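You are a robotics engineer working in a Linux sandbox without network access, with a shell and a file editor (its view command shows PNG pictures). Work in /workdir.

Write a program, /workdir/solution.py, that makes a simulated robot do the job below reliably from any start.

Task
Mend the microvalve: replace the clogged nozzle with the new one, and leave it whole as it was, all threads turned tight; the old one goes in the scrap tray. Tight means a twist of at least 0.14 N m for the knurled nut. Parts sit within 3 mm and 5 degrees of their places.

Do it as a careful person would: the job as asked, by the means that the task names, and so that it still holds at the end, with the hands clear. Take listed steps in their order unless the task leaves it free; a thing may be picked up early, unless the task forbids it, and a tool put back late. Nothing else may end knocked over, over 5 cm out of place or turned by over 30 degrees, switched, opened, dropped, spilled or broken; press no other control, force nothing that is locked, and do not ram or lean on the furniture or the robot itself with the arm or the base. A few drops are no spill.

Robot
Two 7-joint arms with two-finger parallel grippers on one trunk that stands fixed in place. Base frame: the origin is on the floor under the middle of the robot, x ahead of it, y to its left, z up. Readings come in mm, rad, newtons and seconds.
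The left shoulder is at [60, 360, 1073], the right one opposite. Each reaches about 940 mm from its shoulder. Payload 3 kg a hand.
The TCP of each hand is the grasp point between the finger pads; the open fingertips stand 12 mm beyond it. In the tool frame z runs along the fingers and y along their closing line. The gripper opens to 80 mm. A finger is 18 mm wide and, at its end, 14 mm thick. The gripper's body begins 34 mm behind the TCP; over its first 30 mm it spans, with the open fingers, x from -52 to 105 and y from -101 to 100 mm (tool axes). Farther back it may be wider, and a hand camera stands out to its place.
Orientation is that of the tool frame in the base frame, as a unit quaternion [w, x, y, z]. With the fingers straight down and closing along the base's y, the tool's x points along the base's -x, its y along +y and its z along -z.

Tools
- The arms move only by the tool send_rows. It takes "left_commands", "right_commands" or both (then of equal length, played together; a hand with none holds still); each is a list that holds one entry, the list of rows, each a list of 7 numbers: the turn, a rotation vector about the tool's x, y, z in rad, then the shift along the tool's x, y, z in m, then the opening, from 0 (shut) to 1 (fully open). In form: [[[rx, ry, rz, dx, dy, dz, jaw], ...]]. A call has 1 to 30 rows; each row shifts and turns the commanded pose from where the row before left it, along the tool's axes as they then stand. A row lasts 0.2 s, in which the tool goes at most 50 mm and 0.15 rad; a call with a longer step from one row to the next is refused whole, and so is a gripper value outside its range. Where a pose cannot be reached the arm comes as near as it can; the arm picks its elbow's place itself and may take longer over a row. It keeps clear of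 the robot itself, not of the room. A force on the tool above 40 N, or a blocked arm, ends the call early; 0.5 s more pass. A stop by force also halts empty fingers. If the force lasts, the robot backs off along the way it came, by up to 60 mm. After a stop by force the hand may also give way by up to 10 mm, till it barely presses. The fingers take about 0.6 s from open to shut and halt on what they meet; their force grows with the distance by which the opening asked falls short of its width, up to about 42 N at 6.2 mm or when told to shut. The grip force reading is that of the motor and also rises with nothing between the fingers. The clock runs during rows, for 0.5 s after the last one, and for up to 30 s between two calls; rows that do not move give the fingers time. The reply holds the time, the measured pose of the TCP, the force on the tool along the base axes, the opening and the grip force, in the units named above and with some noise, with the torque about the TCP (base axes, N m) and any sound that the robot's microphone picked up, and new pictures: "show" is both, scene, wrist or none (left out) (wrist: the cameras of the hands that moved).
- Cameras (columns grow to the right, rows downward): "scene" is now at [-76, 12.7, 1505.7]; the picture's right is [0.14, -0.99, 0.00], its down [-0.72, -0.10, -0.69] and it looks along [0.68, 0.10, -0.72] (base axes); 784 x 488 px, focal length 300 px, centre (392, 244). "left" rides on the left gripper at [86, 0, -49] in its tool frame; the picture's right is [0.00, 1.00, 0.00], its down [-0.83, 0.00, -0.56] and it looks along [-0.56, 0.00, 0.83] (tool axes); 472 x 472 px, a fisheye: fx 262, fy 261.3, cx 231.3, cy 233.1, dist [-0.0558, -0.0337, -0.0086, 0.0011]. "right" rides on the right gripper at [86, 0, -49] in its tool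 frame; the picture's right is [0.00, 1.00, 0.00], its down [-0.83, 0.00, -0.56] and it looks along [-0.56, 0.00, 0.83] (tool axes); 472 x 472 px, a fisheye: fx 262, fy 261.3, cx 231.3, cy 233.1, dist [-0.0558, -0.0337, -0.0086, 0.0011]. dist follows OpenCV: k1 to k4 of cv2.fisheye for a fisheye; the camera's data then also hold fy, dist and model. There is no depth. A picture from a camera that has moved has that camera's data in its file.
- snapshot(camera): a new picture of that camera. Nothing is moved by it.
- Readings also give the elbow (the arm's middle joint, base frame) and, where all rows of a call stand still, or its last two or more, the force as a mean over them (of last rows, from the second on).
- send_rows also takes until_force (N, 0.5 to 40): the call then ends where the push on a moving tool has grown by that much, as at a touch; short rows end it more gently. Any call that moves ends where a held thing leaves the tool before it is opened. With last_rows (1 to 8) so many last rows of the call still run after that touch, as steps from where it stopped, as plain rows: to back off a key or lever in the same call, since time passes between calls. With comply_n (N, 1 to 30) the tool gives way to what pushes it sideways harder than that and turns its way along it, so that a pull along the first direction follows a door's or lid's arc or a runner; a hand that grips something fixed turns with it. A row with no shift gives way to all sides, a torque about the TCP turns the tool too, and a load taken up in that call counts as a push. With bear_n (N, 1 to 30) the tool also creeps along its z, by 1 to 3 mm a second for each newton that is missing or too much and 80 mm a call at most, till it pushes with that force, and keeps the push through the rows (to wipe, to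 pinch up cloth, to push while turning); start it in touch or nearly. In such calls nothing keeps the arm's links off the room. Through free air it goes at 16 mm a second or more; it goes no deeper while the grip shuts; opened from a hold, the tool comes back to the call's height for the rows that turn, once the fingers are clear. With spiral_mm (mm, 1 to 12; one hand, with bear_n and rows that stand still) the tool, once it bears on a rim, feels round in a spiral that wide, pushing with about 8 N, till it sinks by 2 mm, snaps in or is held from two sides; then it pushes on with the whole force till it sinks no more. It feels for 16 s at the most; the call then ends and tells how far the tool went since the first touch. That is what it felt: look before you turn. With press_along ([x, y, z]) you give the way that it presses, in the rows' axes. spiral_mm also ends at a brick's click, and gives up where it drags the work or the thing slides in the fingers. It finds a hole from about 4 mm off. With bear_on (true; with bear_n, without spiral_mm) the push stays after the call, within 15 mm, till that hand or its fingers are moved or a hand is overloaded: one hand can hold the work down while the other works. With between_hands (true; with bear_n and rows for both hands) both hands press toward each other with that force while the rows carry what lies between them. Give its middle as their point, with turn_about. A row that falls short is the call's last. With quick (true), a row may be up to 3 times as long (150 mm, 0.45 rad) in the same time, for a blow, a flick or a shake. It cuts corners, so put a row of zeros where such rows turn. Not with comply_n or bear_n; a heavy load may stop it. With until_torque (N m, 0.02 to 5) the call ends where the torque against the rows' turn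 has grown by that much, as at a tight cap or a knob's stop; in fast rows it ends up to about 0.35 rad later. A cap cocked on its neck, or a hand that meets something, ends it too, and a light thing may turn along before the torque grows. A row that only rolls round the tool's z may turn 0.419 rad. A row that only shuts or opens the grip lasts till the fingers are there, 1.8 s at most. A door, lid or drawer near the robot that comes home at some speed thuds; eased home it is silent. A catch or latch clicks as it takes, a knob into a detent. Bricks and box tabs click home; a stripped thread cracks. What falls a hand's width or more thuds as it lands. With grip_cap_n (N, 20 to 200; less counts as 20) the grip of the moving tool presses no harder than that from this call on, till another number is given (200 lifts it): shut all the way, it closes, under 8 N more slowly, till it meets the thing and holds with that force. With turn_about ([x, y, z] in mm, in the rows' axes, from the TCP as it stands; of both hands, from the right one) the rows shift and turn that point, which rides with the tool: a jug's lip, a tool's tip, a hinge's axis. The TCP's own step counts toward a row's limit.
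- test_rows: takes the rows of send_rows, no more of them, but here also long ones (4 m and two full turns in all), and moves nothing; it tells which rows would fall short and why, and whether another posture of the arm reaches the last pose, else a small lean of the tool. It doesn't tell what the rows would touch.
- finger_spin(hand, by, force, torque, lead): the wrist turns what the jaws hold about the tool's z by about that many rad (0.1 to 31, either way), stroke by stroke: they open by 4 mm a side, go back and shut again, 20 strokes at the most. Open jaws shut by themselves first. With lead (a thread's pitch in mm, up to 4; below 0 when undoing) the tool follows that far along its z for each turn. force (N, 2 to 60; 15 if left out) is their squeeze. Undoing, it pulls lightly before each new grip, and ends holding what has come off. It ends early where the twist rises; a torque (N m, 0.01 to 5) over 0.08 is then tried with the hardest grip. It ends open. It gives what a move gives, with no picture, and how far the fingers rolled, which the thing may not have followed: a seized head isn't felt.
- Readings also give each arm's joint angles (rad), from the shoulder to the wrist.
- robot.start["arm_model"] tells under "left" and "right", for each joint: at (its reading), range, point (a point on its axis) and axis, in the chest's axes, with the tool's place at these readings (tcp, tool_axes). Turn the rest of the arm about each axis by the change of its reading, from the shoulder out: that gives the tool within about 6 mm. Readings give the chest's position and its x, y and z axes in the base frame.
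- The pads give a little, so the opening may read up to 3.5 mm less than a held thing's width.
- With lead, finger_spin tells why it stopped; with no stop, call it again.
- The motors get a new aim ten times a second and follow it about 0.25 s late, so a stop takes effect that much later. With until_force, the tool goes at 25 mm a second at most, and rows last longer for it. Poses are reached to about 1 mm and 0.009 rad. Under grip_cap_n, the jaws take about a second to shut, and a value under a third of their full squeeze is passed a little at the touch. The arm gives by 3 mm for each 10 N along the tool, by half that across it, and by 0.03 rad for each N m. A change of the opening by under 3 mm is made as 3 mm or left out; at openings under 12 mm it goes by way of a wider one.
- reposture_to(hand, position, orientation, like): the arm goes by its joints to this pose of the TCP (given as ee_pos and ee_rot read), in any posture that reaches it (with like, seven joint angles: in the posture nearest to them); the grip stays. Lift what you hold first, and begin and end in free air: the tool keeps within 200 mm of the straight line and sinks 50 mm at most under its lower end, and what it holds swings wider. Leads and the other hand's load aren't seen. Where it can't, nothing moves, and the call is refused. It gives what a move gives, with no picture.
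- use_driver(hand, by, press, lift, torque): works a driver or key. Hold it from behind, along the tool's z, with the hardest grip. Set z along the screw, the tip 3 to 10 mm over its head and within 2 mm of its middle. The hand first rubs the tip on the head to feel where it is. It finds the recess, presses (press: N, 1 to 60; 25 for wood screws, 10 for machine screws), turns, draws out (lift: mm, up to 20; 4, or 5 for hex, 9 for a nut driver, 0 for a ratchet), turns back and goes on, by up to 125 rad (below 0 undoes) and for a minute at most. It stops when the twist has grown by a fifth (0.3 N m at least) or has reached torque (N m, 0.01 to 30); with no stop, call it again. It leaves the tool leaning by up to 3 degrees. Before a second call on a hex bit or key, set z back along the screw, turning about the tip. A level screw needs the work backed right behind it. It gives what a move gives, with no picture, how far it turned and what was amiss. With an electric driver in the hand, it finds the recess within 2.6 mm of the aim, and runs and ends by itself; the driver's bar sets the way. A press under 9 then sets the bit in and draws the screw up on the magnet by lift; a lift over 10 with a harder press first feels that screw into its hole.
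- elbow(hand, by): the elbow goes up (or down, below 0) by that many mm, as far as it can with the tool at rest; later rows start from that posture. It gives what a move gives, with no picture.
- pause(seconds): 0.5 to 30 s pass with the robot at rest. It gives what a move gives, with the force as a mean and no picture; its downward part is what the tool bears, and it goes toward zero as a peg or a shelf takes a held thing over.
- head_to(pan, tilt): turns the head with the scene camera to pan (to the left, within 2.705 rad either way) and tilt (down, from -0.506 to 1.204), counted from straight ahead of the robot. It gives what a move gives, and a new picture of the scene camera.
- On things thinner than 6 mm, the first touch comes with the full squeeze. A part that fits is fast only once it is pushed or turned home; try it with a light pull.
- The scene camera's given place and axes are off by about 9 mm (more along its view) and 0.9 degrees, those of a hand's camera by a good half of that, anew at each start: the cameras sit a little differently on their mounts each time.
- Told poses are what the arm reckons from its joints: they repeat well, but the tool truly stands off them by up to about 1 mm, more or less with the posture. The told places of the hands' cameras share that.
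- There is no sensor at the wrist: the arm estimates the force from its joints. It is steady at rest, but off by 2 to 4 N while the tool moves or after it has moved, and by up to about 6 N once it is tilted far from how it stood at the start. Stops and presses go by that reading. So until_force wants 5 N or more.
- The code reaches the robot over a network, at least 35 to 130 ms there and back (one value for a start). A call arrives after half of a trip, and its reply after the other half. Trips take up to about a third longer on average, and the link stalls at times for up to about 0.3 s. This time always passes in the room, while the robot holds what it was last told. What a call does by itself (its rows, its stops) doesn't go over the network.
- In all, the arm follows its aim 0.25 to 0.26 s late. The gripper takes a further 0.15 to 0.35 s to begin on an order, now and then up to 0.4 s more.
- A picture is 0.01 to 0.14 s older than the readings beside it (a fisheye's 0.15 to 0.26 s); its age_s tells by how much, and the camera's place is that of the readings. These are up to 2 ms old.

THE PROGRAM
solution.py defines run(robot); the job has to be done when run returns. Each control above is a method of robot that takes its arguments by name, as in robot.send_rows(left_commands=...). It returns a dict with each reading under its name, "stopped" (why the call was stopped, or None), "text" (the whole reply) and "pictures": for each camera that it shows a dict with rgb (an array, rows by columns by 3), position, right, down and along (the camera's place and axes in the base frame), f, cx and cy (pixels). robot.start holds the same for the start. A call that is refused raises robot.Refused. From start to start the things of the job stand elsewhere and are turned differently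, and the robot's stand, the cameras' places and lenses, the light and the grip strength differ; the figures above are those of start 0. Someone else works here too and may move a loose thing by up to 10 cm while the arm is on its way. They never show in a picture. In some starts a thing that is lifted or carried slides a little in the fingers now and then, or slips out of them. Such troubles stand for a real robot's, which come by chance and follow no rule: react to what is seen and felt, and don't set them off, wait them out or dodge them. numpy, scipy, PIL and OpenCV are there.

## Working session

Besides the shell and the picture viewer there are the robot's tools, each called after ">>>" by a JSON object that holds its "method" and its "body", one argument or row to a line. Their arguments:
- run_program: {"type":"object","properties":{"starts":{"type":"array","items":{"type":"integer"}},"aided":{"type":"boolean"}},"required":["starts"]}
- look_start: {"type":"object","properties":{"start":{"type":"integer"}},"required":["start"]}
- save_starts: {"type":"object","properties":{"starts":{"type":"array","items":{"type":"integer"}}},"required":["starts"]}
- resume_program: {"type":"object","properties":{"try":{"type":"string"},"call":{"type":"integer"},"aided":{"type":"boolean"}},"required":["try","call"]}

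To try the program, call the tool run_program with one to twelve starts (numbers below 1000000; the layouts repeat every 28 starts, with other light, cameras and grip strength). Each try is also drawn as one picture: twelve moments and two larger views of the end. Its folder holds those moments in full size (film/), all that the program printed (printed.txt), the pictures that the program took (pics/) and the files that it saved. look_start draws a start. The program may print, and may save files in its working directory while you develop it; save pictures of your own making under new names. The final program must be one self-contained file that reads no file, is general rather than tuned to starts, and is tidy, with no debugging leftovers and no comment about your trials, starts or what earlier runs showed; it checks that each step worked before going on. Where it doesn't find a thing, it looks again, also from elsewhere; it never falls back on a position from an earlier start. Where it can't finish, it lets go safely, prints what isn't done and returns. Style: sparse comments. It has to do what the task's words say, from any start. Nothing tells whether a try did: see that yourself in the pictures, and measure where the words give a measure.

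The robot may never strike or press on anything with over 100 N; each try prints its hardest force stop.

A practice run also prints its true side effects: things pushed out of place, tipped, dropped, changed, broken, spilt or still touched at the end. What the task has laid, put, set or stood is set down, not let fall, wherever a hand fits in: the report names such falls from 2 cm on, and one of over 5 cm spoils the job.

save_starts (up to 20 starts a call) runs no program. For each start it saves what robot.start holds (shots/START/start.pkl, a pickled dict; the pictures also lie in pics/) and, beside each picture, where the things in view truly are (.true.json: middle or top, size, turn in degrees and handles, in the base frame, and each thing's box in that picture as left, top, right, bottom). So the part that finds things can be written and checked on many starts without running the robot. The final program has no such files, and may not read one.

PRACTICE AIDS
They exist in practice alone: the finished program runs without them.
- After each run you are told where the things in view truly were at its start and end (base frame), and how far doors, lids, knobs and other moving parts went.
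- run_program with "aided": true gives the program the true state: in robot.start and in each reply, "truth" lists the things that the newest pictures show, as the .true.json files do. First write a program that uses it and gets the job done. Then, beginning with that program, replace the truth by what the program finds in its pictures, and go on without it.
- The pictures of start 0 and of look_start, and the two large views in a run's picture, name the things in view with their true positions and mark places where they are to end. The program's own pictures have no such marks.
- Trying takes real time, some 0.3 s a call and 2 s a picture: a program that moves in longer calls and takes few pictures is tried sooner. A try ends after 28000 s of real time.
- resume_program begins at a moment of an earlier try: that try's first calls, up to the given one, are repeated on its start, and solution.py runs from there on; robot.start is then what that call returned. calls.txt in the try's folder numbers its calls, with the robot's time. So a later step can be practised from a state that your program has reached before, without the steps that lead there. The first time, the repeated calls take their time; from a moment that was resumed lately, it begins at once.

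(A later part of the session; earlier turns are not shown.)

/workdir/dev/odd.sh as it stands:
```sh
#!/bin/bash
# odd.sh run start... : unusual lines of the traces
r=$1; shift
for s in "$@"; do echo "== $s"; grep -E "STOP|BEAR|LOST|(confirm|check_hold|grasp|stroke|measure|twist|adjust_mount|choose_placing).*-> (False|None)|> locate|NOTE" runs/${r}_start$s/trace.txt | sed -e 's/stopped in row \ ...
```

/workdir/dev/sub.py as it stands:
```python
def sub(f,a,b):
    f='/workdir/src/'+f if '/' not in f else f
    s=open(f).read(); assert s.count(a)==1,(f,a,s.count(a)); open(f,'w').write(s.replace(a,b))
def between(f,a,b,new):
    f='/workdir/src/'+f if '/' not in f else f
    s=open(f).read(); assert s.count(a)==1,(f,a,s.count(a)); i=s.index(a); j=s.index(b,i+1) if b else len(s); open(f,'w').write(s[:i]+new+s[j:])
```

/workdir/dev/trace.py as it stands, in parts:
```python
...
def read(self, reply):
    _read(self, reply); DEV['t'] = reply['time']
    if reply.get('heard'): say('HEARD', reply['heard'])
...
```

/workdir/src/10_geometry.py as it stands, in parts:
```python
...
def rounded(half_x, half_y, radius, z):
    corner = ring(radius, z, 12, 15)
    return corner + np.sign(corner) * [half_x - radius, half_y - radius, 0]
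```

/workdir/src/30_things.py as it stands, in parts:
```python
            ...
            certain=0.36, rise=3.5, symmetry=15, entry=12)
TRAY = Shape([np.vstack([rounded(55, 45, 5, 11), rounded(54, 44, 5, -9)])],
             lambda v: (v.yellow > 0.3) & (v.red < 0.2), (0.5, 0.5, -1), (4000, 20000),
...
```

```bash
cd /workdir && python3 - <<'EOF'
exec(open('/workdir/dev/sub.py').read())
sub('30_things.py', "rounded(54, 44, 5, -9)])],", "rounded(54, 44, 5, -9), rounded(52, 42, 5, -11)])],")
EOF
sed -i 's/(confirm|check_hold|grasp/(confirm|seated|tighten|grasp/' dev/odd.sh
f(){ grep -v " stroke" runs/024_start$1/trace.txt | sed -e 's/stopped in row \([0-9]*\) ([a-z]* hand): /r\1 /g' -e 's/  */ /g' | cut -c1-150; }; for s in 6 9 12 20; do echo == $s; f $s | sed -n '/put_on new/,/seated/p' | grep -v "look ->\|> locate\|> insert\|> put_\|NOTE" | head -24; done; echo == 10; f 10 | sed -n '/screw_on/,$p' | head -16; grep -c . runs/024_start5/calls.txt; awk '{print $4}' runs/024_start5/calls.txt | sort | uniq -c;  grep "feel" runs/024_start5/trace.txt | grep -v "grown" | cut -c1-150 | head -0; grep " stroke" runs/024_start5/trace.txt | awk 'NR%6==1' | cut -c1-120
```

```text
== 6
 383 > calibrate R
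 402 adjust_mount -> True mount [-1. -0.2 5. ] [0.03, -0.11, 0.1] hood [547.5 -19.2 743. ] err[ 0.5 -0.2 -1. ] dyaw-0 truetilt0
 410 measure new nozzle (v19,v20) [260.2 -70.1 11.6] -> <[261.1 -67.9 14.5] y38 t0@38> err[-0.5 -0.8 0.5] dyaw2 truetilt0
 410 choose_grasp -> (R,<[261.1 -67.9 14.5] h68 p0> open31 grip17 hold[0. 0. 0.]) 
 413 confirm new nozzle v21 -> True <[260.9 -68. 14.5] y37 t0@37> err[-0.7 -0.7 0.5] dyaw1 truetilt0
 417 feel <[260.9 -68. 14.5] h67 p0> 7 -> False <[260.8 -68.2 13.8] h67 p0> gap31.2 f[0.1 0.2 2.8] 
 419 grasp grip17 -> True <[260.9 -68.3 13.9] h67 p0> gap16.3 f[0.1 0.1 2.7] 
 421 choose_placing -> <[-149.7 -150. 13.9] h-180 p-0> 
 429 feel <[-149.7 -150. 5.9] h-180 p-0> 6 -> True <[-150. -149.3 16.2] h-180 p-0> gap16.3 f[ 0.5 -0.3 1.6] r8 the force on the to 
 453 measure new nozzle (v22,v23) [-150.7 -153.7 14.5] -> <[-151.3 -149.9 14.5] y-90 t0@-90> err[-0.1 -0.3 0.5] dyaw-0 truetilt0
 453 choose_grasp -> (L,<[-151.3 -149.9 14.5] h60 p-0> open24 grip17 hold[0. 0. 0.]) 
 457 confirm new nozzle v24 -> True <[-151.2 -149.5 14.5] y-90 t0@-90> err[ 0.2 -0. 0.5] dyaw0 truetilt0
 463 feel <[-151.2 -149.5 14.5] h60 p-0> 7 -> False <[-151. -149.6 14.2] h60 p-0> gap24.2 f[-0.4 1.1 -1.2] 
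 466 grasp grip17 -> True <[-151.2 -149.6 14.4] h60 p-0> gap16.3 f[-0.5 1. -1.2] 
 472 check_hold L -> None v25 hold [ 0.4 0. -0.2] tilt -0.8 err[-0.2 -0.4 -0.1] dyaw0 truetilt0
 478 feel <[ 0.2 -0.6 77.4] h-30 p1> 6 -> True <[ 0.3 -0.6 80.3] h-30 p0> gap16.3 f[-0.7 0.9 -0.2] r4 the force on the too 
 481 confirm new nozzle v26 -> True <[ 0.7 -0.8 80.5] y-2 t0@0> err[-0.2 -1.2 0.5] dyaw-2 truetilt0
 481 seated new nozzle -> True 
== 9
 376 measure new nozzle (v13,v14) [181. 99.4 11.6] -> <[180. 101.9 14.5] y75 t0@75> err[-0.6 -0.4 0.1] dyaw3 truetilt0
 376 choose_grasp -> (R,<[180. 101.9 16.5] h-120 p-35> open33 grip17 hold[-1.1 0. 1.6]) 
 383 confirm new nozzle v15 -> True <[178.3 99.9 14.5] y74 t0@74> err[-3.2 -0.5 0.1] dyaw2 truetilt0
 387 feel <[178.3 99.9 16.5] h-121 p-35> 7 -> False <[177.8 99.3 16.3] h-121 p-35> gap31.2 f[0.6 0.5 2. ] 
 389 grasp grip17 -> True <[178. 99.4 16.8] h-121 p-35> gap17.6 f[0.6 0.4 1.9] 
 391 choose_placing -> <[209.7 -30.3 17.6] h-135 p-30> 
 396 feel <[209.7 -30.3 9.6] h-135 p-30> 6 -> True <[209.5 -30.1 17.8] h-135 p-30> gap17.6 f[0. 0.8 2.7] r9 the force on the to 
 406 measure new nozzle (v16,v17) [213. -31.3 14.5] -> <[211. -28. 14.5] y63 t0@63> err[-0.6 -0.1 0.1] dyaw2 truetilt0
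 406 choose_grasp -> (R,<[211. -28. 14.5] h93 p0> open31 grip17 hold[0. 0. 0.]) 
 409 confirm new nozzle v18 -> True <[211.4 -28.1 14.5] y60 t0@60> err[-0.3 -0.4 0.1] dyaw0 truetilt0
 413 feel <[211.4 -28.1 14.5] h90 p0> 7 -> False <[211.6 -28.3 15.5] h90 p0> gap30.6 f[0.7 0. 2.8] 
 416 grasp grip17 -> True <[211.3 -28.3 15.5] h90 p0> gap16.3 f[ 1.1 -0.5 2.1] 
 421 check_hold R -> None v19 hold [-0.8 0. 1. ] tilt -0.1 err[-0.2 0.2 0.2] dyaw-0 truetilt0
 427 feel <[ 0.5 -0.5 78.5] h150 p0> 6 -> True <[ 0.4 0.4 81.2] h150 p-0> gap16.3 f[1.3 0.7 2.2] r4 the force on the to 
 430 confirm new nozzle v20 -> True <[ 0.8 -0. 80.5] y-1 t0@0> err[-0.3 -0.6 0.1] dyaw-1 truetilt0
 430 seated new nozzle -> True 
== 12
 377 choose_grasp -> (L,<[ 3.9 78.4 14. ] h-83 p-0> open34 grip17 hold[-6. -0. -0.5]) 
 384 confirm new nozzle v16 -> True <[ 4.8 72.3 14.5] y-8 t0@-8> err[ 0. -0.3 0.4] dyaw-2 truetilt0
 388 feel <[ 2.5 77.9 14. ] h-68 p0> 7 -> False <[ 3. 76.8 13.8] h-68 p0> gap34.4 f[1.7 0.5 1.6] 
 391 grasp grip17 -> True <[ 2.8 76.9 14.1] h-68 p0> gap18.8 f[1.7 0.5 1.5] 
 396 check_hold L -> None v17 hold [-4.7 -0. -1.2] tilt -0.2 err[-0.5 0.5 0.7] dyaw-1 truetilt0
 402 feel <[-4.3 -0.3 76.2] h0 p0> 6 -> True <[-5. 0.3 79.5] h0 p0> gap18.8 f[-0.1 -1.3 2.3] r4 the force on the too 
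 405 confirm new nozzle v18 -> True <[ 0.7 0.4 80.5] y2 t0@0> err[ 0.2 -0.1 0.4] dyaw0 truetilt0
 405 seated new nozzle -> True 
== 20
 368 measure new nozzle (v13,v14) [-83.2 -58.6 11.6] -> <[-80.8 -56.8 8.5] y-164 t90@16> err[0.1 0.4 0.3] dyaw-30 truetilt90
 368 choose_grasp -> (L,<[-87.4 -59.3 13.9] h1 p-0> open36 grip17 hold[-7. -0. 5.4]) 
 375 confirm new nozzle v15 -> True <[-80.4 -56.9 8.5] y-166 t90@14> err[-0. 0.1 0.3] dyaw29 truetilt90
 382 feel <[-87.1 -59.3 13.9] h-1 p0> 7 -> False <[-87.2 -59.7 14. ] h-0 p0> gap35.4 f[-1.7 0.4 0.5] 
 384 grasp grip17 -> True <[-87.3 -59.7 14.1] h-0 p0> gap20.1 f[-1.5 0.2 0.4] 
 386 choose_placing -> <[ -50. -142.8 14.1] h-90 p-0> 
 393 feel <[ -50. -142.8 6.1] h-90 p-0> 6 -> True <[ -50.5 -143.1 14. ] h-90 p-0> gap19.8 f[0. 1.1 2.1] r9 the force on the too 
 403 measure new nozzle (v16,v17) [ -49.5 -146.9 8.5] -> <[ -48.7 -150.2 8.5] y105 t90@-75> err[-0.5 -0.2 0.3] dyaw-30 truetilt90
 403 choose_grasp -> (L,<[ -50.4 -143.4 13.9] h105 p-0> open34 grip17 hold[7. 0. 5.4]) 
 409 confirm new nozzle v18 -> True <[ -48.9 -150.3 8.5] y104 t90@-76> err[-0.6 0. 0.3] dyaw-30 truetilt90
 415 feel <[ -50.6 -143.5 13.9] h104 p-0> 7 -> False <[ -50.2 -143.5 14.7] h105 p0> gap33.9 f[-1.8 0.2 1.7] 
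 418 grasp grip17 -> True <[ -50.2 -143.6 14.9] h105 p0> gap18.3 f[-1.8 0.1 1.8] 
 419 choose_placing -> <[ -50. -103.2 14.9] h90 p-0> 
 424 feel <[ -50. -103.2 6.9] h90 p-0> 6 -> True <[ -50.4 -103. 15.1] h90 p0> gap18.3 f[-0.7 -0.2 1.9] r9 the force on the too 
 435 measure new nozzle (v19,v20) [ -50.6 -106.8 8.5] -> <[ -50.6 -109.8 8.5] y90 t90@-90> err[-0.1 0.6 0.3] dyaw30 truetilt90
 435 choose_grasp -> (L,<[ -50.6 -118.3 15.5] h90 p15> open34 grip12 hold[-6.4 -0. 9. ]) 
 441 confirm new nozzle v21 -> True <[ -50.6 -109.7 8.5] y90 t90@-90> err[-0. 0.6 0.3] dyaw30 truetilt90
 445 feel <[ -50.6 -118.2 15.5] h90 p15> 7 -> False <[ -50.7 -118.1 15.5] h90 p15> gap34.2 f[1.5 0.1 2.1] 
 448 grasp grip12 -> True <[ -50.7 -118.2 15.6] h90 p15> gap10.5 f[1.5 0.2 2.1] 
 449 choose_placing -> <[ -53.7 -111. 26.9] h-165 p-55> 
 463 feel <[ -53.7 -111. 18.9] h-165 p-55> 6 -> True <[ -53.8 -111.9 26.7] h-165 p-55> gap10.5 f[0.9 2.2 1.7] r9 the force on the too 
 475 measure new nozzle (v22,v23) [ -58.2 -114.5 14.5] -> <[ -55.7 -111.5 14.5] y-46 t0@-46> err[-0.8 0.6 0.3] dyaw-2 truetilt0
 475 choose_grasp -> (L,<[ -55.7 -111.5 14.5] h44 p-0> open31 grip17 hold[0. 0. 0.]) 
 477 confirm new nozzle v24 -> True <[ -55.3 -111.2 14.5] y-45 t0@-45> err[-0.5 0.2 0.3] dyaw-1 truetilt0
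== 10
 452 > screw_on nut
 602 tighten L nut -> True 
 610 feel <[ 30.2 0.2 101. ] h-0 p-0> -> True <[ 30.1 -0. 111.3] h-0 p-0> gap0.0 f[ 0.1 0.3 -0.1] r5 the force on the too 
 611 touch_top L [30.2 0.2 99. ] -44.8 -> 818.7 
 611 > put_on nut
 611 choose_grasp -> (L,<[-109.9 -169.6 15.5] h-30 p-0> open34 grip20 hold[0. 0. 8.5]) 
 616 confirm nut v25 -> True <[-109.3 -170.1 7. ] y45 t0@0> err[ 0.2 -0.3 -0.1] dyaw2 truetilt0
 621 feel <[-109.3 -170.1 15.5] h-30 p-0> 7 -> False <[-109.8 -170.5 16.2] h-30 p0> gap34.0 f[-0.3 0.1 1.1] 
 624 grasp grip20 -> True <[-110.1 -170.3 14.9] h-30 p0> gap20.3 f[-1.1 -0.2 0.3] 
 628 check_hold L -> None v26 hold [-0.6 0. 7.9] tilt -0.0 err[0.8 0.1 0.2] dyaw1 truetilt0
 628 > insert L
 634 feel <[-30.4 -0. 96.9] h-0 p-0> 6 -> True <[-30.1 0. 106. ] h-0 p0> gap20.0 f[1. 0.3 0.4] r5 the force on the too 
 634 > screw_on nut
 774 tighten L nut -> True 
 782 feel <[-29.8 0.2 101. ] h-0 p-0> -> True <[-30. -0.1 111.5] h-0 p-0> gap0.0 f[-0.4 0.7 0. ] r5 the force on the too 
 783 touch_top L [-29.8 0.2 99. ] -44.8 -> 818.9 
321
      2 finger_spin
      1 head_to
    248 send_rows
     29 snapshot
     41 test_rows
   82   stroke -> True <[-31.    0.2 100.4] h-128 p0> gap19.8 f[1.8 3.6 1.3] tz0.08
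  110   stroke -> True <[-31.2  -0.4 102. ] h-128 p-0> gap20.4 f[-3.4  1.   1.3] tz0.07
  139   stroke -> True <[-30.8   0.3 104.2] h-128 p0> gap20.0 f[ 0.3 -0.7  0.4] tz0.01
  168   stroke -> True <[-31.3  -0.1 105.7] h-128 p-0> gap19.8 f[-2.3  2.2  1.9] tz0.06
  215   stroke -> True <[ 28.7  -0.6 100.7] h-128 p-0> gap19.8 f[-4.8  3.8  1.4] tz0.14
  245   stroke -> True <[ 29.   -0.2 102.9] h-128 p0> gap19.8 f[-2.9  1.9  1.8] tz0.10
  274   stroke -> True <[ 28.9  -0.4 104.1] h-128 p-0> gap19.8 f[-2.   1.8  1.2] tz-0.01
  305   stroke -> True <[ 29.2   0.1 106.3] h-128 p-0> gap19.8 f[-3.3  3.4  1.2] tz0.04
  483   stroke -> True <[ 29.4  -0.5 105.3] h127 p0> gap20.0 f[-0.3  2.2  0.6] tz0.08
  512   stroke -> True <[ 29.7  -0.5 103.9] h128 p0> gap20.0 f[-0.8  1.4  2.1] tz-0.02
  540   stroke -> True <[ 29.8  -0.6 101.8] h128 p0> gap20.0 f[1.6 1.2 0.2] tz0.05
  619   stroke -> True <[-30.   -0.4 106. ] h128 p0> gap20.6 f[-1.3  2.5  1.3] tz0.05
  648   stroke -> True <[-30.1  -0.7 104.9] h128 p0> gap20.0 f[-1.7  3.2  1. ] tz0.03
  678   stroke -> True <[-30.1  -0.6 102.5] h128 p0> gap20.0 f[-0.5  2.  -0.4] tz-0.05
  707   stroke -> True <[-30.3  -0.5 101.2] h128 p0> gap20.0 f[-0.6  4.   0.6] tz0.10
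```

```bash
cd /workdir && ls && wc -l src/* && cat dev/build.sh && ls runs | tail -20
```

```text
__pycache__
a.png
b.png
dev
ov0.png
ov1.png
pics
runs
shots
solution.py
src
src_v1
start0
t.py
tab.py
  157 src/10_geometry.py
  167 src/20_vision.py
  127 src/30_things.py
  154 src/40_arm.py
  111 src/50_cell.py
  405 src/60_finding.py
  297 src/70_handling.py
  278 src/80_job.py
 1696 total
#!/bin/bash
# build.sh [extra files]: concatenates src into solution.py
cd /workdir; cat src/[1-9]*.py "$@" > solution.py; python3 -m py_compile solution.py && wc -l solution.py
021_start5
021_start6
021_start7
021_start8
021_start9
022_start5
023_start14
023_start3
024_start1
024_start10
024_start11
024_start12
024_start14
024_start2
024_start20
024_start21
024_start4
024_start5
024_start6
024_start9
```

```bash
cd /workdir && cat src/10_geometry.py src/20_vision.py
```

```text
"""Replaces the clogged nozzle of the microvalve. Lengths are in mm, angles in degrees."""
import itertools
from collections import namedtuple
from functools import cached_property

import cv2
import numpy as np
from scipy.ndimage import map_coordinates
from scipy.optimize import least_squares
from scipy.spatial.transform import Rotation

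X, Y, Z = np.eye(3)
FINGERS_DOWN = np.diag([-1.0, 1.0, -1.0])


class Trouble(Exception):
    """A step that cannot be finished."""


# ---------------------------------------------------------------- geometry

def unit(v):
    return v / (np.linalg.norm(v, axis=-1, keepdims=True) + 1e-12)


def wrap(angle, period=360):
    return (angle + period / 2) % period - period / 2


def bearing(v):
    return np.degrees(np.arctan2(v[..., 1], v[..., 0]))


def angle_between(a, b):
    return np.degrees(np.arccos(np.clip(np.sum(unit(a) * unit(b), -1), -1, 1)))


def turn(rotvec):
    return Rotation.from_rotvec(rotvec, degrees=True).as_matrix()


def swing(a, b):
    """The least rotation that takes direction a to direction b."""
    axis = np.cross(a, b)
    if np.linalg.norm(axis) < 1e-9:
        axis = np.cross(a, X if abs(a[0]) < 0.5 else Y)
    return turn(unit(axis) * angle_between(a, b))


def pose(p=(0, 0, 0), R=np.eye(3)):
    T = np.eye(4)
    T[:3, :3], T[:3, 3] = R, p
    return T


def shifted(T, by):
    T = np.array(T)
    T[..., :3, 3] += by
    return T


def nudged(T, x):
    """T shifted by x[:3] and turned about its own origin by x[3:]."""
    return pose(T[:3, 3] + x[:3], turn(x[3:6]) @ T[:3, :3])


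def apply(T, points):
    return np.asarray(points, float) @ T[:3, :3].T + T[:3, 3]


inv = np.linalg.inv


def hand_axes(heading, pitch=0.0):
    """Tool axes with the camera facing heading and the fingers leaning that way by pitch."""
    return turn(Z * heading) @ turn(-Y * pitch) @ FINGERS_DOWN


class Boxes:
    """Oriented boxes, each a pose and three half sizes."""

    def __init__(self, poses, halves):
        self.T, self.half = np.reshape(poses, (-1, 4, 4)), np.reshape(halves, (-1, 3))

    @staticmethod
    def spanning(*spans):
        spans = np.array(spans, float).reshape(-1, 3, 2)
        return Boxes([pose(c) for c in spans.mean(2)], np.abs(np.diff(spans, axis=2)) / 2)

    def at(self, T):
        return Boxes(T @ self.T, self.half)

    def __add__(self, other):
        return Boxes(np.concatenate([self.T, other.T]), np.concatenate([self.half, other.half]))

    def corners(self):
        signs = np.array(list(itertools.product((-1, 1), repeat=3)))
        return np.vstack([apply(T, signs * half) for T, half in zip(self.T, self.half)])

    def distance(self, points):
        local = np.einsum('nmi,mij->nmj', np.reshape(points, (-1, 1, 3)) - self.T[:, :3, 3], self.T[:, :3, :3])
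        return np.linalg.norm(np.maximum(np.abs(local) - self.half, 0), axis=2).min(1, initial=1e3)

    def hit(self, origin, rays, grow=0.0):
        """Distance along each ray to the first box."""
        depth = np.full(len(rays), np.inf)
        for T, half in zip(self.T, self.half + grow):
            start, step = (origin - T[:3, 3]) @ T[:3, :3], rays @ T[:3, :3] + 1e-12
            a, b = (-half - start) / step, (half - start) / step
            near, far = np.minimum(a, b).max(1), np.maximum(a, b).min(1)
            depth = np.where((near < far) & (far > 0), np.minimum(depth, near), depth)
        return depth

    def clearance(self, poses, others, enough=30.0):
        """Least gap (by separating axes) to the others, with these boxes carried to each of the poses."""
        poses = np.reshape(poses, (-1, 4, 4))
        mine = poses[:, None] @ self.T
        offset = mine[:, :, None, :3, 3] - others.T[:, :3, 3]
        outside = np.abs(np.einsum('nabi,bij->nabj', offset, others.T[:, :3, :3], optimize=True)) - others.half
        n, a, b = np.nonzero(outside.max(3) - np.linalg.norm(self.half, axis=1)[:, None] < enough)
        axes, ha, hb = mine[n, a, :3, :3], self.half[a], others.half[b]
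        R = axes.transpose(0, 2, 1) @ others.T[b, :3, :3]
        t, size = np.einsum('ki,kij->kj', offset[n, a, b], axes), np.abs(R)
        gap = np.maximum((np.abs(t) - ha - np.einsum('kij,kj->ki', size, hb)).max(1),
                         (outside[n, a, b] - np.einsum('kij,ki->kj', size, ha)).max(1))
        for i, j in itertools.product(range(3), repeat=2):
            i1, i2, j1, j2 = (i + 1) % 3, (i + 2) % 3, (j + 1) % 3, (j + 2) % 3
            apart = (np.abs(t[:, i2] * R[:, i1, j] - t[:, i1] * R[:, i2, j])
                     - ha[:, i1] * size[:, i2, j] - ha[:, i2] * size[:, i1, j]
                     - hb[:, j1] * size[:, i, j2] - hb[:, j2] * size[:, i, j1])
            length = np.hypot(R[:, i1, j], R[:, i2, j])
            gap = np.where(length > 0.02, np.maximum(gap, apart / (length + 1e-9)), gap)
        least = np.full(len(poses), enough)
        np.minimum.at(least, n, gap)
        return least


NOTHING = Boxes([], [])


def ring(radius, z, sides=16, phase=0.0):
    a = np.radians(phase + np.arange(sides) * 360 / sides)
    return np.column_stack([radius * np.cos(a), radius * np.sin(a), np.full(sides, float(z))])


def lattice(xs, ys, zs):
    return np.array(list(itertools.product(xs, ys, zs)), float)


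def square(reach, step):
    steps = np.arange(-reach, reach + step / 2, step)
    return lattice(steps, steps, [0])


def rounded(half_x, half_y, radius, z):
    corner = ring(radius, z, 12, 15)
    return corner + np.sign(corner) * [half_x - radius, half_y - radius, 0]


# ---------------------------------------------------------------- pictures

class View:
    """A picture, white-balanced on the bench, with its camera's geometry."""

    def __init__(self, picture, arm=None, fingers=NOTHING):
        self.lens, self.arm, self.fingers = picture, arm, fingers
        self.told = pose(picture['position'], np.column_stack([picture[k] for k in ('right', 'down', 'along')]))
        rgb = picture['rgb'].astype(np.float32)
        level = rgb.mean(2)
        pale = (np.ptp(rgb, axis=2) < 0.35 * level) & (level >= np.median(level[level > 12]))
        self.rgb = rgb / np.median(rgb[pale], axis=0)
        r, g, b = cv2.GaussianBlur(self.rgb, (0, 0), 0.7).transpose(2, 0, 1)
        self.red, self.yellow, self.level = (r - g) / (r + g + 0.1), (g - b) / (g + b + 0.1), (r + g + b) / 3

    @property
    def T(self):
        return self.told @ self.arm.mount if self.arm else self.told

    @property
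    def eye(self):
        return self.T[:3, 3]

    @cached_property
    def edges(self):
        """The edges' doubled direction as two components, and their strength from 0 to 1."""
        dy, dx = np.gradient(np.log(self.level + 0.1))
        square = dx ** 2 + dy ** 2
        return np.array([dx ** 2 - dy ** 2, 2 * dx * dy, square]) / (square + (0.005 + 1.6 * np.median(square) ** 0.5) ** 2)

    def bend(self, theta):
        return theta * np.polyval([*self.lens['dist'][::-1], 1], theta ** 2)

    def project(self, points):
        lens, P = self.lens, apply(inv(self.T), points)
        r = np.hypot(P[..., 0], P[..., 1]) + 1e-9
        theta = np.minimum(np.arctan2(r, P[..., 2]), 1.15)
        scale = (self.bend(theta) if 'dist' in lens else np.tan(theta)) / r
        return P[..., :2] * scale[..., None] * [lens['f'], lens.get('fy', lens['f'])] + [lens['cx'], lens['cy']]

    def own_rays(self, pixels):
        lens = self.lens
        xy = (np.asarray(pixels, float) - [lens['cx'], lens['cy']]) / [lens['f'], lens.get('fy', lens['f'])]
        r = np.linalg.norm(xy, axis=-1, keepdims=True) + 1e-9
        table = np.linspace(0, 1.15, 400)
        theta = np.interp(r, self.bend(table), table) if 'dist' in lens else np.arctan(r)
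        return np.concatenate([xy / r * np.sin(theta), np.cos(theta)], axis=-1)

    def rays(self, pixels):
        return self.own_rays(pixels) @ self.T[:3, :3].T

    def on_level(self, pixels, z):
        rays = self.rays(pixels)
        return self.eye + rays * (z - self.eye[2]) / np.minimum(rays[..., 2:], -1e-3)

    def inside(self, pixels):
        pixels = np.asarray(pixels)
        h, w = self.level.shape
        within = np.all((pixels > 3) & (pixels < [w - 4, h - 4]), axis=-1)
        if 'dist' in self.lens:
            within &= np.linalg.norm(pixels - [self.lens['cx'], self.lens['cy']], axis=-1) < 0.9 * self.lens['f']
        return within

    def sample(self, image, pixels):
        return map_coordinates(image, np.moveaxis(pixels[..., ::-1], -1, 0), order=1, mode='nearest')

    def blobs(self, mask, least=12):
        """Pixel lists of the connected patches of a mask."""
        count, labels, stats, _ = cv2.connectedComponentsWithStats(mask.astype(np.uint8))
        return [np.argwhere(labels == i)[:, ::-1] for i in range(1, count) if stats[i, cv2.CC_STAT_AREA] >= least]

    def outline(self, blob, tint):
        """Sub-pixel points on a blob's rim, where the linear tint falls off sharply."""
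        mask = np.zeros(self.level.shape, np.uint8)
        mask[blob[:, 1], blob[:, 0]] = 1
        rim = max(cv2.findContours(mask, cv2.RETR_EXTERNAL, cv2.CHAIN_APPROX_NONE)[0], key=len)[:, 0].astype(float)
        along = unit(np.roll(rim, -3, 0) - np.roll(rim, 3, 0))
        keep = slice(None, None, max(1, len(rim) // 120))
        rim, out = rim[keep], np.column_stack([-along[:, 1], along[:, 0]])[keep]
        steps = np.arange(-3.5, 3.6, 0.5)
        profile = self.sample(self.rgb @ np.array(tint, np.float32), rim[:, None] + out[:, None] * steps[:, None])
        fall = profile[:, :-2] - profile[:, 2:]
        weight = np.maximum(fall - 0.5 * fall.max(1, keepdims=True), 0) + 1e-9
        rim = rim + out * (weight @ steps[1:-1] / weight.sum(1))[:, None]
        return rim[self.inside(rim) & (fall.max(1) > max(0, 0.4 * np.percentile(fall.max(1), 70)))]


def off_silhouette(pieces, T, camera, rays):
    """Signed distance of camera rays from the silhouette of convex pieces at pose T, in mm at the thing."""
    local = inv(camera) @ T
    reach = np.linalg.norm(local[:3, 3])
    ahead = local[:3, 3] / reach
    side = unit(np.array([ahead[2], 0, -ahead[0]]))
    frame = np.column_stack([side, np.cross(ahead, side), ahead])
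    seen = rays @ frame
    seen = reach * seen[:, :2] / np.maximum(seen[:, 2:], 0.05)
    off = np.full(len(rays), np.inf)
    for piece in pieces:
        corners = apply(local, piece) @ frame
        corners = reach * corners[:, :2] / np.maximum(corners[:, 2:], 1)
        hull = corners[cv2.convexHull(corners.astype(np.float32), returnPoints=False)[:, 0]]
        normal = unit((np.roll(hull, -1, 0) - hull)[:, ::-1] * [1, -1])
        off = np.minimum(off, (seen @ normal.T - np.sum(hull * normal, 1)).max(1))
    return off


def softened(residual):
    return np.sign(residual) * np.sqrt(np.log1p(residual ** 2))


def fit_pose(pieces, guess, rims, freedom, scales=(4.0, 0.8)):
    """Best pose for rims [(view, pixels)] and the share of rim points on its silhouette.

    Each row of freedom is one likely nudge of the guess."""
    freedom = np.array(freedom, float)
    rays = [(view.T, view.own_rays(pixels)) for view, pixels in rims]
    grain = [0.4 + 0.7 * np.linalg.norm(guess[:3, 3] - view.eye) / view.lens['f'] for view, _ in rims]

    def misses(x):
        T = nudged(guess, x @ freedom)
        return [off_silhouette(pieces, T, *seen) / g for seen, g in zip(rays, grain)]

    def residual(x, scale):
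        return np.concatenate([x] + [softened(m / scale) * min(1, 5 / np.sqrt(len(m))) for m in misses(x)])

    x = np.zeros(len(freedom))
    for scale in scales:
        x = least_squares(residual, x, args=(scale,), method='lm', xtol=1e-4, ftol=1e-4, max_nfev=150).x
    return nudged(guess, x @ freedom), float(np.mean([np.mean(1 / (1 + m ** 4)) for m in misses(x)]))


def sliding(shift, spin):
    return [[shift, 0, 0, 0, 0, 0], [0, shift, 0, 0, 0, 0], [0, 0, 0, 0, 0, spin]]


def crossing(a, rays_a, b, rays_b):
    """Where rays from eyes a and b pass closest, and by how much they miss."""
    normal = np.cross(rays_a, rays_b)
    normal = normal / (np.sum(normal ** 2, -1, keepdims=True) + 1e-9)
    p = a + rays_a * np.sum(np.cross(b - a, rays_b) * normal, -1, keepdims=True)
    q = b + rays_b * np.sum(np.cross(b - a, rays_a) * normal, -1, keepdims=True)
    return (p + q) / 2, np.linalg.norm(p - q, axis=-1)


def printed_points(a, b):
    """Places of the features that two views share."""
    sift = cv2.SIFT_create(contrastThreshold=0.02)
    (keys_a, marks_a), (keys_b, marks_b) = (
        sift.detectAndCompute(np.clip(v.level * 170, 0, 255).astype(np.uint8), None) for v in (a, b))
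    if min(len(keys_a), len(keys_b)) < 2:
        return np.zeros((0, 3))
    pairs = [(keys_a[m.queryIdx].pt, keys_b[m.trainIdx].pt)
             for m, second in cv2.BFMatcher().knnMatch(marks_a, marks_b, k=2) if m.distance < 0.8 * second.distance]
    pairs = np.reshape(pairs, (-1, 2, 2)) - 0.25
    rays_a, rays_b = a.rays(pairs[:, 0]), b.rays(pairs[:, 1])
    points, miss = crossing(a.eye, rays_a, b.eye, rays_b)
    return points[(miss < 3) & (angle_between(rays_a, rays_b) > 8)]


def edge_match(view, points, ways, shifts):
    """For each shift, how well the picture's edges run through the points in those directions."""
    pixels, middle = view.project(points), points.mean(0)
    dx, dy = unit(view.project(points + ways) - pixels).T
    places = pixels + (view.project(middle + shifts) - view.project(middle))[:, None]
    return (view.sample(view.edges[0], places) * (dy ** 2 - dx ** 2) - view.sample(view.edges[1], places) * 2 * dx * dy).mean(1)
```

```bash
cd /workdir && cat src/30_things.py src/40_arm.py
```

```text
# ---------------------------------------------------------------- the things

# Bench frame: origin on the bench under the valve, x along the valve, y toward its back.
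USUAL_BENCH_HEIGHT = 720.0
BENCH_AREA = ((-320, 340), (-225, 260))
SUPPORTS = Boxes.spanning((-600, 600, -500, 600, -40, 0), (-70, 70, -45, 45, 0, 8),
                          (-255, -105, -118, 62, 0, 6), (115, 225, 15, 65, 0, 6))
BRASS_FITTING = Boxes.spanning((-60, -47, -4.5, 4.5, 34, 45))
VALVE = BRASS_FITTING + Boxes.spanning(
    (-47, 47, -18, 18, 8, 58), (47, 58, -6, 6, 31, 44), (-38, 38, -33, 30, 8, 21), (-42, 42, -13, 13, 58, 66),
    (-36, -24, -6, 6, 66, 76), (24, 36, -6, 6, 66, 76), (-33, -27, -3, 3, 76, 97), (27, 33, -3, 3, 76, 97),
    (-2, 2, -2, 2, 66, 73))
PEGS = Boxes.spanning((-202, -194, -48, -8, 6, 14), (-166, -158, -48, -8, 6, 14), (-222, -218, -86, -81, 6, 14),
                      (-142, -138, -86, -81, 6, 14), (145, 150, 38, 42, 6, 13), (190, 195, 38, 42, 6, 13))
STUD_OFFSET, THREAD_PITCH, THREAD_LENGTH = 30.0, 1.0, 6.0
FULL_OPENING, FINGERTIP = 80.0, 12.0


class Grip:
    """Jaws across one of the axes (None: any across z), with the pads on the points and off the avoided ones."""

    def __init__(self, axes, width, points, slack, avoid=np.zeros((0, 3)), spread=2.0):
        self.axes, self.width, self.points, self.slack = axes, width, points, slack
        self.avoid, self.spread = avoid, spread


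class Shape:
    """A kind of thing about its middle.

    Each of its rests is the side that is up, the lean from which it settles there, and the regrips needed to stand it up.
    It is fitted with the first grip, the fingertips a rise above its underside, and goes in from entry above its seat.
    """

    def __init__(self, pieces, colour=None, tint=None, area=None, grips=(), rests=((Z, 0, 0),), boxes=None,
                 certain=0.55, rise=0.0, flats=0, symmetry=360, entry=0.0):
        self.pieces, self.colour, self.tint, self.area, self.certain = pieces, colour, tint, area, certain
        self.grips, self.rests, self.flats, self.symmetry, self.entry = grips, rests, flats, symmetry, entry
        self.corners = np.vstack(pieces)
        self.top, self.radius = self.corners[:, 2].max(), np.linalg.norm(self.corners, axis=1).max()
        self.boxes = boxes or Boxes.spanning(*[np.column_stack([p.min(0), p.max(0)]) for p in pieces])
        self.hold = pose(Z * (rise + FINGERTIP - self.below(np.eye(3))), FINGERS_DOWN @ turn(Z * flats))

    def below(self, R):
        """How far the thing reaches under its middle when turned by R."""
        return -(self.corners @ R[2]).min()


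def shank(low, high):
    return lattice([0], [0], np.arange(low, high + 0.1, 2))


def lying(steps):
    return [(up, 17, steps) for up in ring(1, 0, 12)]


def nozzle_shape(colour, tint, steps):
    hexagon = np.vstack([ring(9.8, z, 6, 30) for z in (-14.5, -4.5)])
    neck = np.vstack([ring(5.75, -4.5), ring(5.75, 6.5), ring(1, 14.5)])
    grips = [Grip(None, 17, shank(-13.5, -5.5), 35, spread=4.5),
             Grip(None, 11.5, shank(-3, 5), 20, avoid=np.vstack([ring(9.8, z) for z in (-14.5, -9.5, -4.5)])),
             Grip([Z], 29, np.zeros((3, 3)), 10)]
    return Shape([hexagon, neck], colour, tint, (60, 750), grips, [(Z, 22, 0)] + lying(steps),
                 rise=2.5, flats=30, symmetry=60, entry=7)


NEW_NOZZLE = nozzle_shape(lambda v: (v.yellow > 0.15) & (v.red > 0.04) & (v.red < 0.33), (1, 0, -1), 1)
OLD_NOZZLE = nozzle_shape(lambda v: (v.yellow > 0.1) & (v.red > v.yellow / 3) & (v.red < 0.36) & (v.level < 0.27),
                          (-1, -1, 0), 0)
HOOD = Shape([np.vstack([rounded(45, 17, 4.5, -23), rounded(45, 17, 4.5, 22.4), rounded(44.5, 16.5, 4.5, 23.5),
                         rounded(43.4, 15.4, 4.5, 24)])],
             lambda v: (v.yellow < -0.13) & (v.red < -0.08), (-1, 0, 1), (900, 9000),
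             [Grip([Y], 34, lattice(range(-36, 37, 8), [0], range(-18, 19, 6)), 6),
              Grip([Z], 47.5, np.vstack([lattice((-43, 43), range(-12, 13, 4), [0]),
                                         lattice(range(-40, 41, 5), (-16, 16), [0])]), 6)],
             [(Z, 15, 0), (X, 11, 1), (Y, 20, 2), (-X, 11, 1), (-Y, 20, 2), (-Z, 15, 2)], rise=22, entry=41)
PLATE = Shape([np.vstack([rounded(39.5, 12, 1, z) for z in (-4.5, 4.5)])], lambda v: v.red > 0.3, (1, -1, 0), (400, 2800),
              [Grip([Y], 24, lattice(range(-36, 37, 4), [0], (-2, 0, 2)), 6),
               Grip([Z], 9, lattice(range(-36, 37, 6), range(-9, 10, 6), [0]), 6)],
              [(Z, 25, 0), (X, 4, 1), (Y, 10, 2), (-X, 4, 1), (-Y, 10, 2), (-Z, 25, 0)], rise=2, entry=21)
NUT = Shape([np.vstack([ring(10.25, -3), ring(10.25, 7)]), np.vstack([ring(6, -7), ring(6, -3)])],
            grips=[Grip(None, 20.5, shank(-2, 6), 25)], rests=[(Z, 20, 0), *lying(1), (-Z, 20, 2)],
            certain=0.36, rise=3.5, symmetry=15, entry=12)
TRAY = Shape([np.vstack([rounded(55, 45, 5, 11), rounded(54, 44, 5, -9), rounded(52, 42, 5, -11)])],
             lambda v: (v.yellow > 0.3) & (v.red < 0.2), (0.5, 0.5, -1), (4000, 20000),
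             boxes=Boxes.spanning((-55, 55, -45, 45, -11, -7), (-55, -52, -45, 45, -7, 11), (52, 55, -45, 45, -7, 11),
                                  (-55, 55, -45, -42, -7, 11), (-55, 55, 42, 45, -7, 11)))


def nut_edges(T, eye):
    """The points of a nut's edges that show from the eye, and the edges' directions."""
    eye = apply(inv(T), eye)
    side = unit(np.cross(Z, eye))
    circles = np.vstack([ring(r, z, int(3 * r)) for r, z in ((9.9, 6.8), (10, -2.9), (5.9, -6.9), (3.4, 7), (3.4, -7))])
    flanks = np.vstack([shank(low, high) + s * r * side for r, low, high in ((10.1, -2, 6), (6, -6, -4)) for s in (-1, 1)])
    points, ways = np.vstack([circles, flanks]), np.vstack([unit(np.cross(Z, circles)), np.tile(Z, (len(flanks), 1))])
    x, y, z = (points + unit(eye - points) * np.arange(1.5, 22, 0.7)[:, None, None]).T
    hidden = ((np.hypot(x, y) < 9.7) & (np.abs(z - 2) < 4.7)) | ((np.hypot(x, y) < 5.6) & (np.abs(z + 4) < 2.8))
    return apply(T, points[~hidden.any(1)]), ways[~hidden.any(1)] @ T[:3, :3].T


def fit_nut(views, guesses, shifts):
    """The match and the pose of the best of the guesses, each tried at all the shifts."""
    fits = []
    for T in guesses:
        match = np.mean([edge_match(view, *nut_edges(T, view.eye), shifts) for view in views], 0)
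        fits.append((match.max(), shifted(T, shifts[match.argmax()])))
    return max(fits, key=lambda f: f[0])


class Part:
    """T is where it was last known to be; seat is its place on the valve, in the bench frame."""

    def __init__(self, name, shape, seat=None, fitted=True):
        self.name, self.shape, self.T = name, shape, None
        self.lost = self.tumbled = False
        self.seat = None if seat is None else pose(seat)
        self.fitted = fitted and seat is not None

    @property
    def boxes(self):
        return NOTHING if self.T is None else self.shape.boxes.at(self.T)

    @property
    def middle(self):
        return self.T[:3, 3]


# ---------------------------------------------------------------- arms

WRIST_BACK, WRIST_ASIDE, STRETCH, TRUNK = 207.0, 88.0, 716.0, 280.0
ROLL_RANGE = (-209.0, 119.0)
CAMERA = np.array([86.0, 0.0, -49.0])


def fingers(gap):
    spans = []
    for s in (-1, 1):
        g = s * gap / 2
        spans += [(-9, 9, g, g + s * 14, -8, 12), (-10.5, 10.5, g, g + s * 21, -21, -8),
                  (-10.5, 10.5, g, g + s * 27, -34, -21)]
    return Boxes.spanning(*spans)


PALM = Boxes.spanning((-22, 22, -101, 101, -50, -34), (-32, 32, -101, 101, -112, -50), (-52, -30, -19, 19, -82, -44),
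                      (72, 84, -16, 16, -82, -55), (84, 106, -16, 16, -82, -48), (28, 80, -6, 6, -97, -65),
                      (-45, 45, -92, 45, -155, -107), (-48, 48, -48, 48, -260, -155))
HAND_CORNERS = (PALM + fingers(20)).corners()


def reach_under(T):
    """How far the hand reaches under its TCP."""
    return -(T[..., 2, :3] @ HAND_CORNERS.T).min(-1)


class Arm:
    def __init__(self, robot, side):
        self.robot, self.side, self.sign = robot, side, 1 if side == 'left' else -1
        chest = pose(robot.start['chest position'], np.transpose(robot.start['chest axes']))
        self.shoulder = apply(chest, robot.start['arm_model'][side]['point'][0])
        self.mount, self.calibrated = np.eye(4), False
        self.load = self.hold = self.grip = None
        self.sounds = ''
        self.read(robot.start)
        self.aim, self.opening = self.T, FULL_OPENING

    def read(self, reply):
        w, x, y, z = reply[self.side + '_ee_rot']
        self.T = pose(reply[self.side + '_ee_pos'], Rotation.from_quat([x, y, z, w]).as_matrix())
        self.gap = reply[self.side + '_finger_gap']
        self.force = np.array(reply[self.side + '_force'])
        self.torque = np.array(reply[self.side + '_wrist_torque'])
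        self.reply, self.sounds = reply, self.sounds + str(reply.get('heard') or '')

    def wrist(self, T):
        """How far the arm is stretched at tool poses T, and the last joint's angle."""
        z, x = T[..., :3, 2], T[..., :3, 0]
        back = self.shoulder - T[..., :3, 3] + WRIST_BACK * z
        along = np.sum(back * z, -1)
        across = back - along[..., None] * z
        roll = self.sign * np.degrees(np.arctan2(np.sum(np.cross(x, across) * z, -1), np.sum(x * across, -1)))
        middle = np.mean(ROLL_RANGE)
        return np.hypot(np.linalg.norm(across, axis=-1) - WRIST_ASIDE, along), middle + wrap(roll - middle)

    def leeway(self, T):
        """Least of the spare stretch, the spare roll and the wrist's room before the trunk."""
        stretch, roll = self.wrist(T)
        ahead = T[..., 0, 3] - WRIST_BACK * T[..., 0, 2]
        return np.min([STRETCH - stretch, roll - ROLL_RANGE[0] - 6, ROLL_RANGE[1] - roll - 6, (ahead - TRUNK) / 3], 0)

    def lean_and_heading(self, T):
        lean = swing(-Z, T[:3, 2])
        heading = bearing(-(lean.T @ T[:3, 0]))
        near = bearing(T[:3, 3] - self.shoulder) + self.sign * self.wrist(T)[1]
        return Rotation.from_matrix(lean).as_rotvec(degrees=True), near + wrap(heading - near)

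    def line(self, a, b, step=35.0):
        """Poses from a to b, turning the way round that the last joint allows."""
        (lean_a, head_a), (lean_b, head_b) = self.lean_and_heading(a), self.lean_and_heading(b)
        shift, lean, head = b[:3, 3] - a[:3, 3], lean_b - lean_a, head_b - head_a
        n = int(max(np.linalg.norm(shift) / step, np.hypot(np.linalg.norm(lean), head) / 7.5)) + 1
        return [pose(a[:3, 3] + t * shift, turn(lean_a + t * lean) @ turn(Z * (head_a + t * head)) @ FINGERS_DOWN)
                for t in np.arange(1, n + 1) / n]

    def path(self, stops):
        poses = []
        for before, stop in zip([self.aim, *stops], stops):
            sinking = angle_between((stop - before)[:3, 3], -Z) < 20
            poses += self.line(before, stop, 20 if sinking else 35)
        return poses

    def rows(self, poses, openings):
        rows = []
        for before, after, opening in zip([self.aim, *poses], poses, openings):
            step = inv(before) @ after
            row = [*Rotation.from_matrix(step[:3, :3]).as_rotvec(), *step[:3, 3] / 1000, opening / FULL_OPENING]
            rows.append([float(v) for v in row])
        return {self.side + '_commands': [rows]}

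    def reaches(self, stops):
        poses = self.path(stops)
        poses = poses[::-1 - len(poses) // 30][::-1]
        return 'every row is in reach' in self.robot.test_rows(**self.rows(poses, [self.opening] * len(poses)))['text']

    def play(self, poses, openings=None, **options):
        """Runs through the poses, one a row. False if the call was stopped."""
        openings = [self.opening] * len(poses) if openings is None else openings
        for i in range(0, len(poses), 30):
            self.read(self.robot.send_rows(**self.rows(poses[i:i + 30], openings[i:i + 30]), **options))
            self.aim, self.opening = poses[i:i + 30][-1], openings[i:i + 30][-1]
            if self.reply['stopped'] or 'bear_n' in options:
                self.aim = self.T
            if self.reply['stopped']:
                return False
        return True

    def go(self, *stops, exact=False):
        """Moves through free air and comes to rest; with exact, corrects what is left of the error."""
        poses = self.path(stops)
        for _ in range(3 if exact else 1):
            if not self.play(poses + [stops[-1]] * 3):
                return False
            error = self.T[:3, 3] - self.aim[:3, 3]
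            if np.linalg.norm(error) > 6:
                self.aim = self.T
                return False
            skew = Rotation.from_matrix(self.T[:3, :3] @ self.aim[:3, :3].T).as_rotvec(degrees=True)
            self.aim = nudged(self.aim, np.concatenate([0.7 * error, 0.4 * skew]))
            poses = self.line(self.aim, stops[-1])
            if np.linalg.norm(error) < 0.5:
                break
        return True

    def feel(self, goal, force=6.0):
        """Creeps toward the goal. True if something stopped the hand."""
        return not self.play(self.line(self.aim, goal, 4.0), until_force=force)

    def jaws(self, opening, cap=200):
        self.play([self.aim] * 2, [min(opening, FULL_OPENING)] * 2, grip_cap_n=cap)

    def grasp(self, grip):
        self.jaws(0.0)
        return self.holds(grip)

    def holds(self, grip):
        return grip.width - 4.0 < self.gap < grip.width + grip.spread

    def twist(self, angle, torque, pitch):
        """Turns what is between the jaws clockwise and lets go. True if the torque was reached."""
        self.read(self.robot.finger_spin(hand=self.side, by=float(np.radians(angle)), force=25, torque=torque, lead=pitch))
        self.aim, self.opening = self.T, self.gap
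        return 'rose to the torque' in (self.reply['stopped'] or '')

    def body(self):
        boxes = PALM + fingers(max(self.gap, self.opening))
        return boxes + self.load.shape.boxes.at(self.hold) if self.load else boxes

    def view(self):
        picture = self.robot.snapshot(camera=self.side)['pictures'][self.side]
        return View(picture, self, fingers(self.gap).at(self.T))
```

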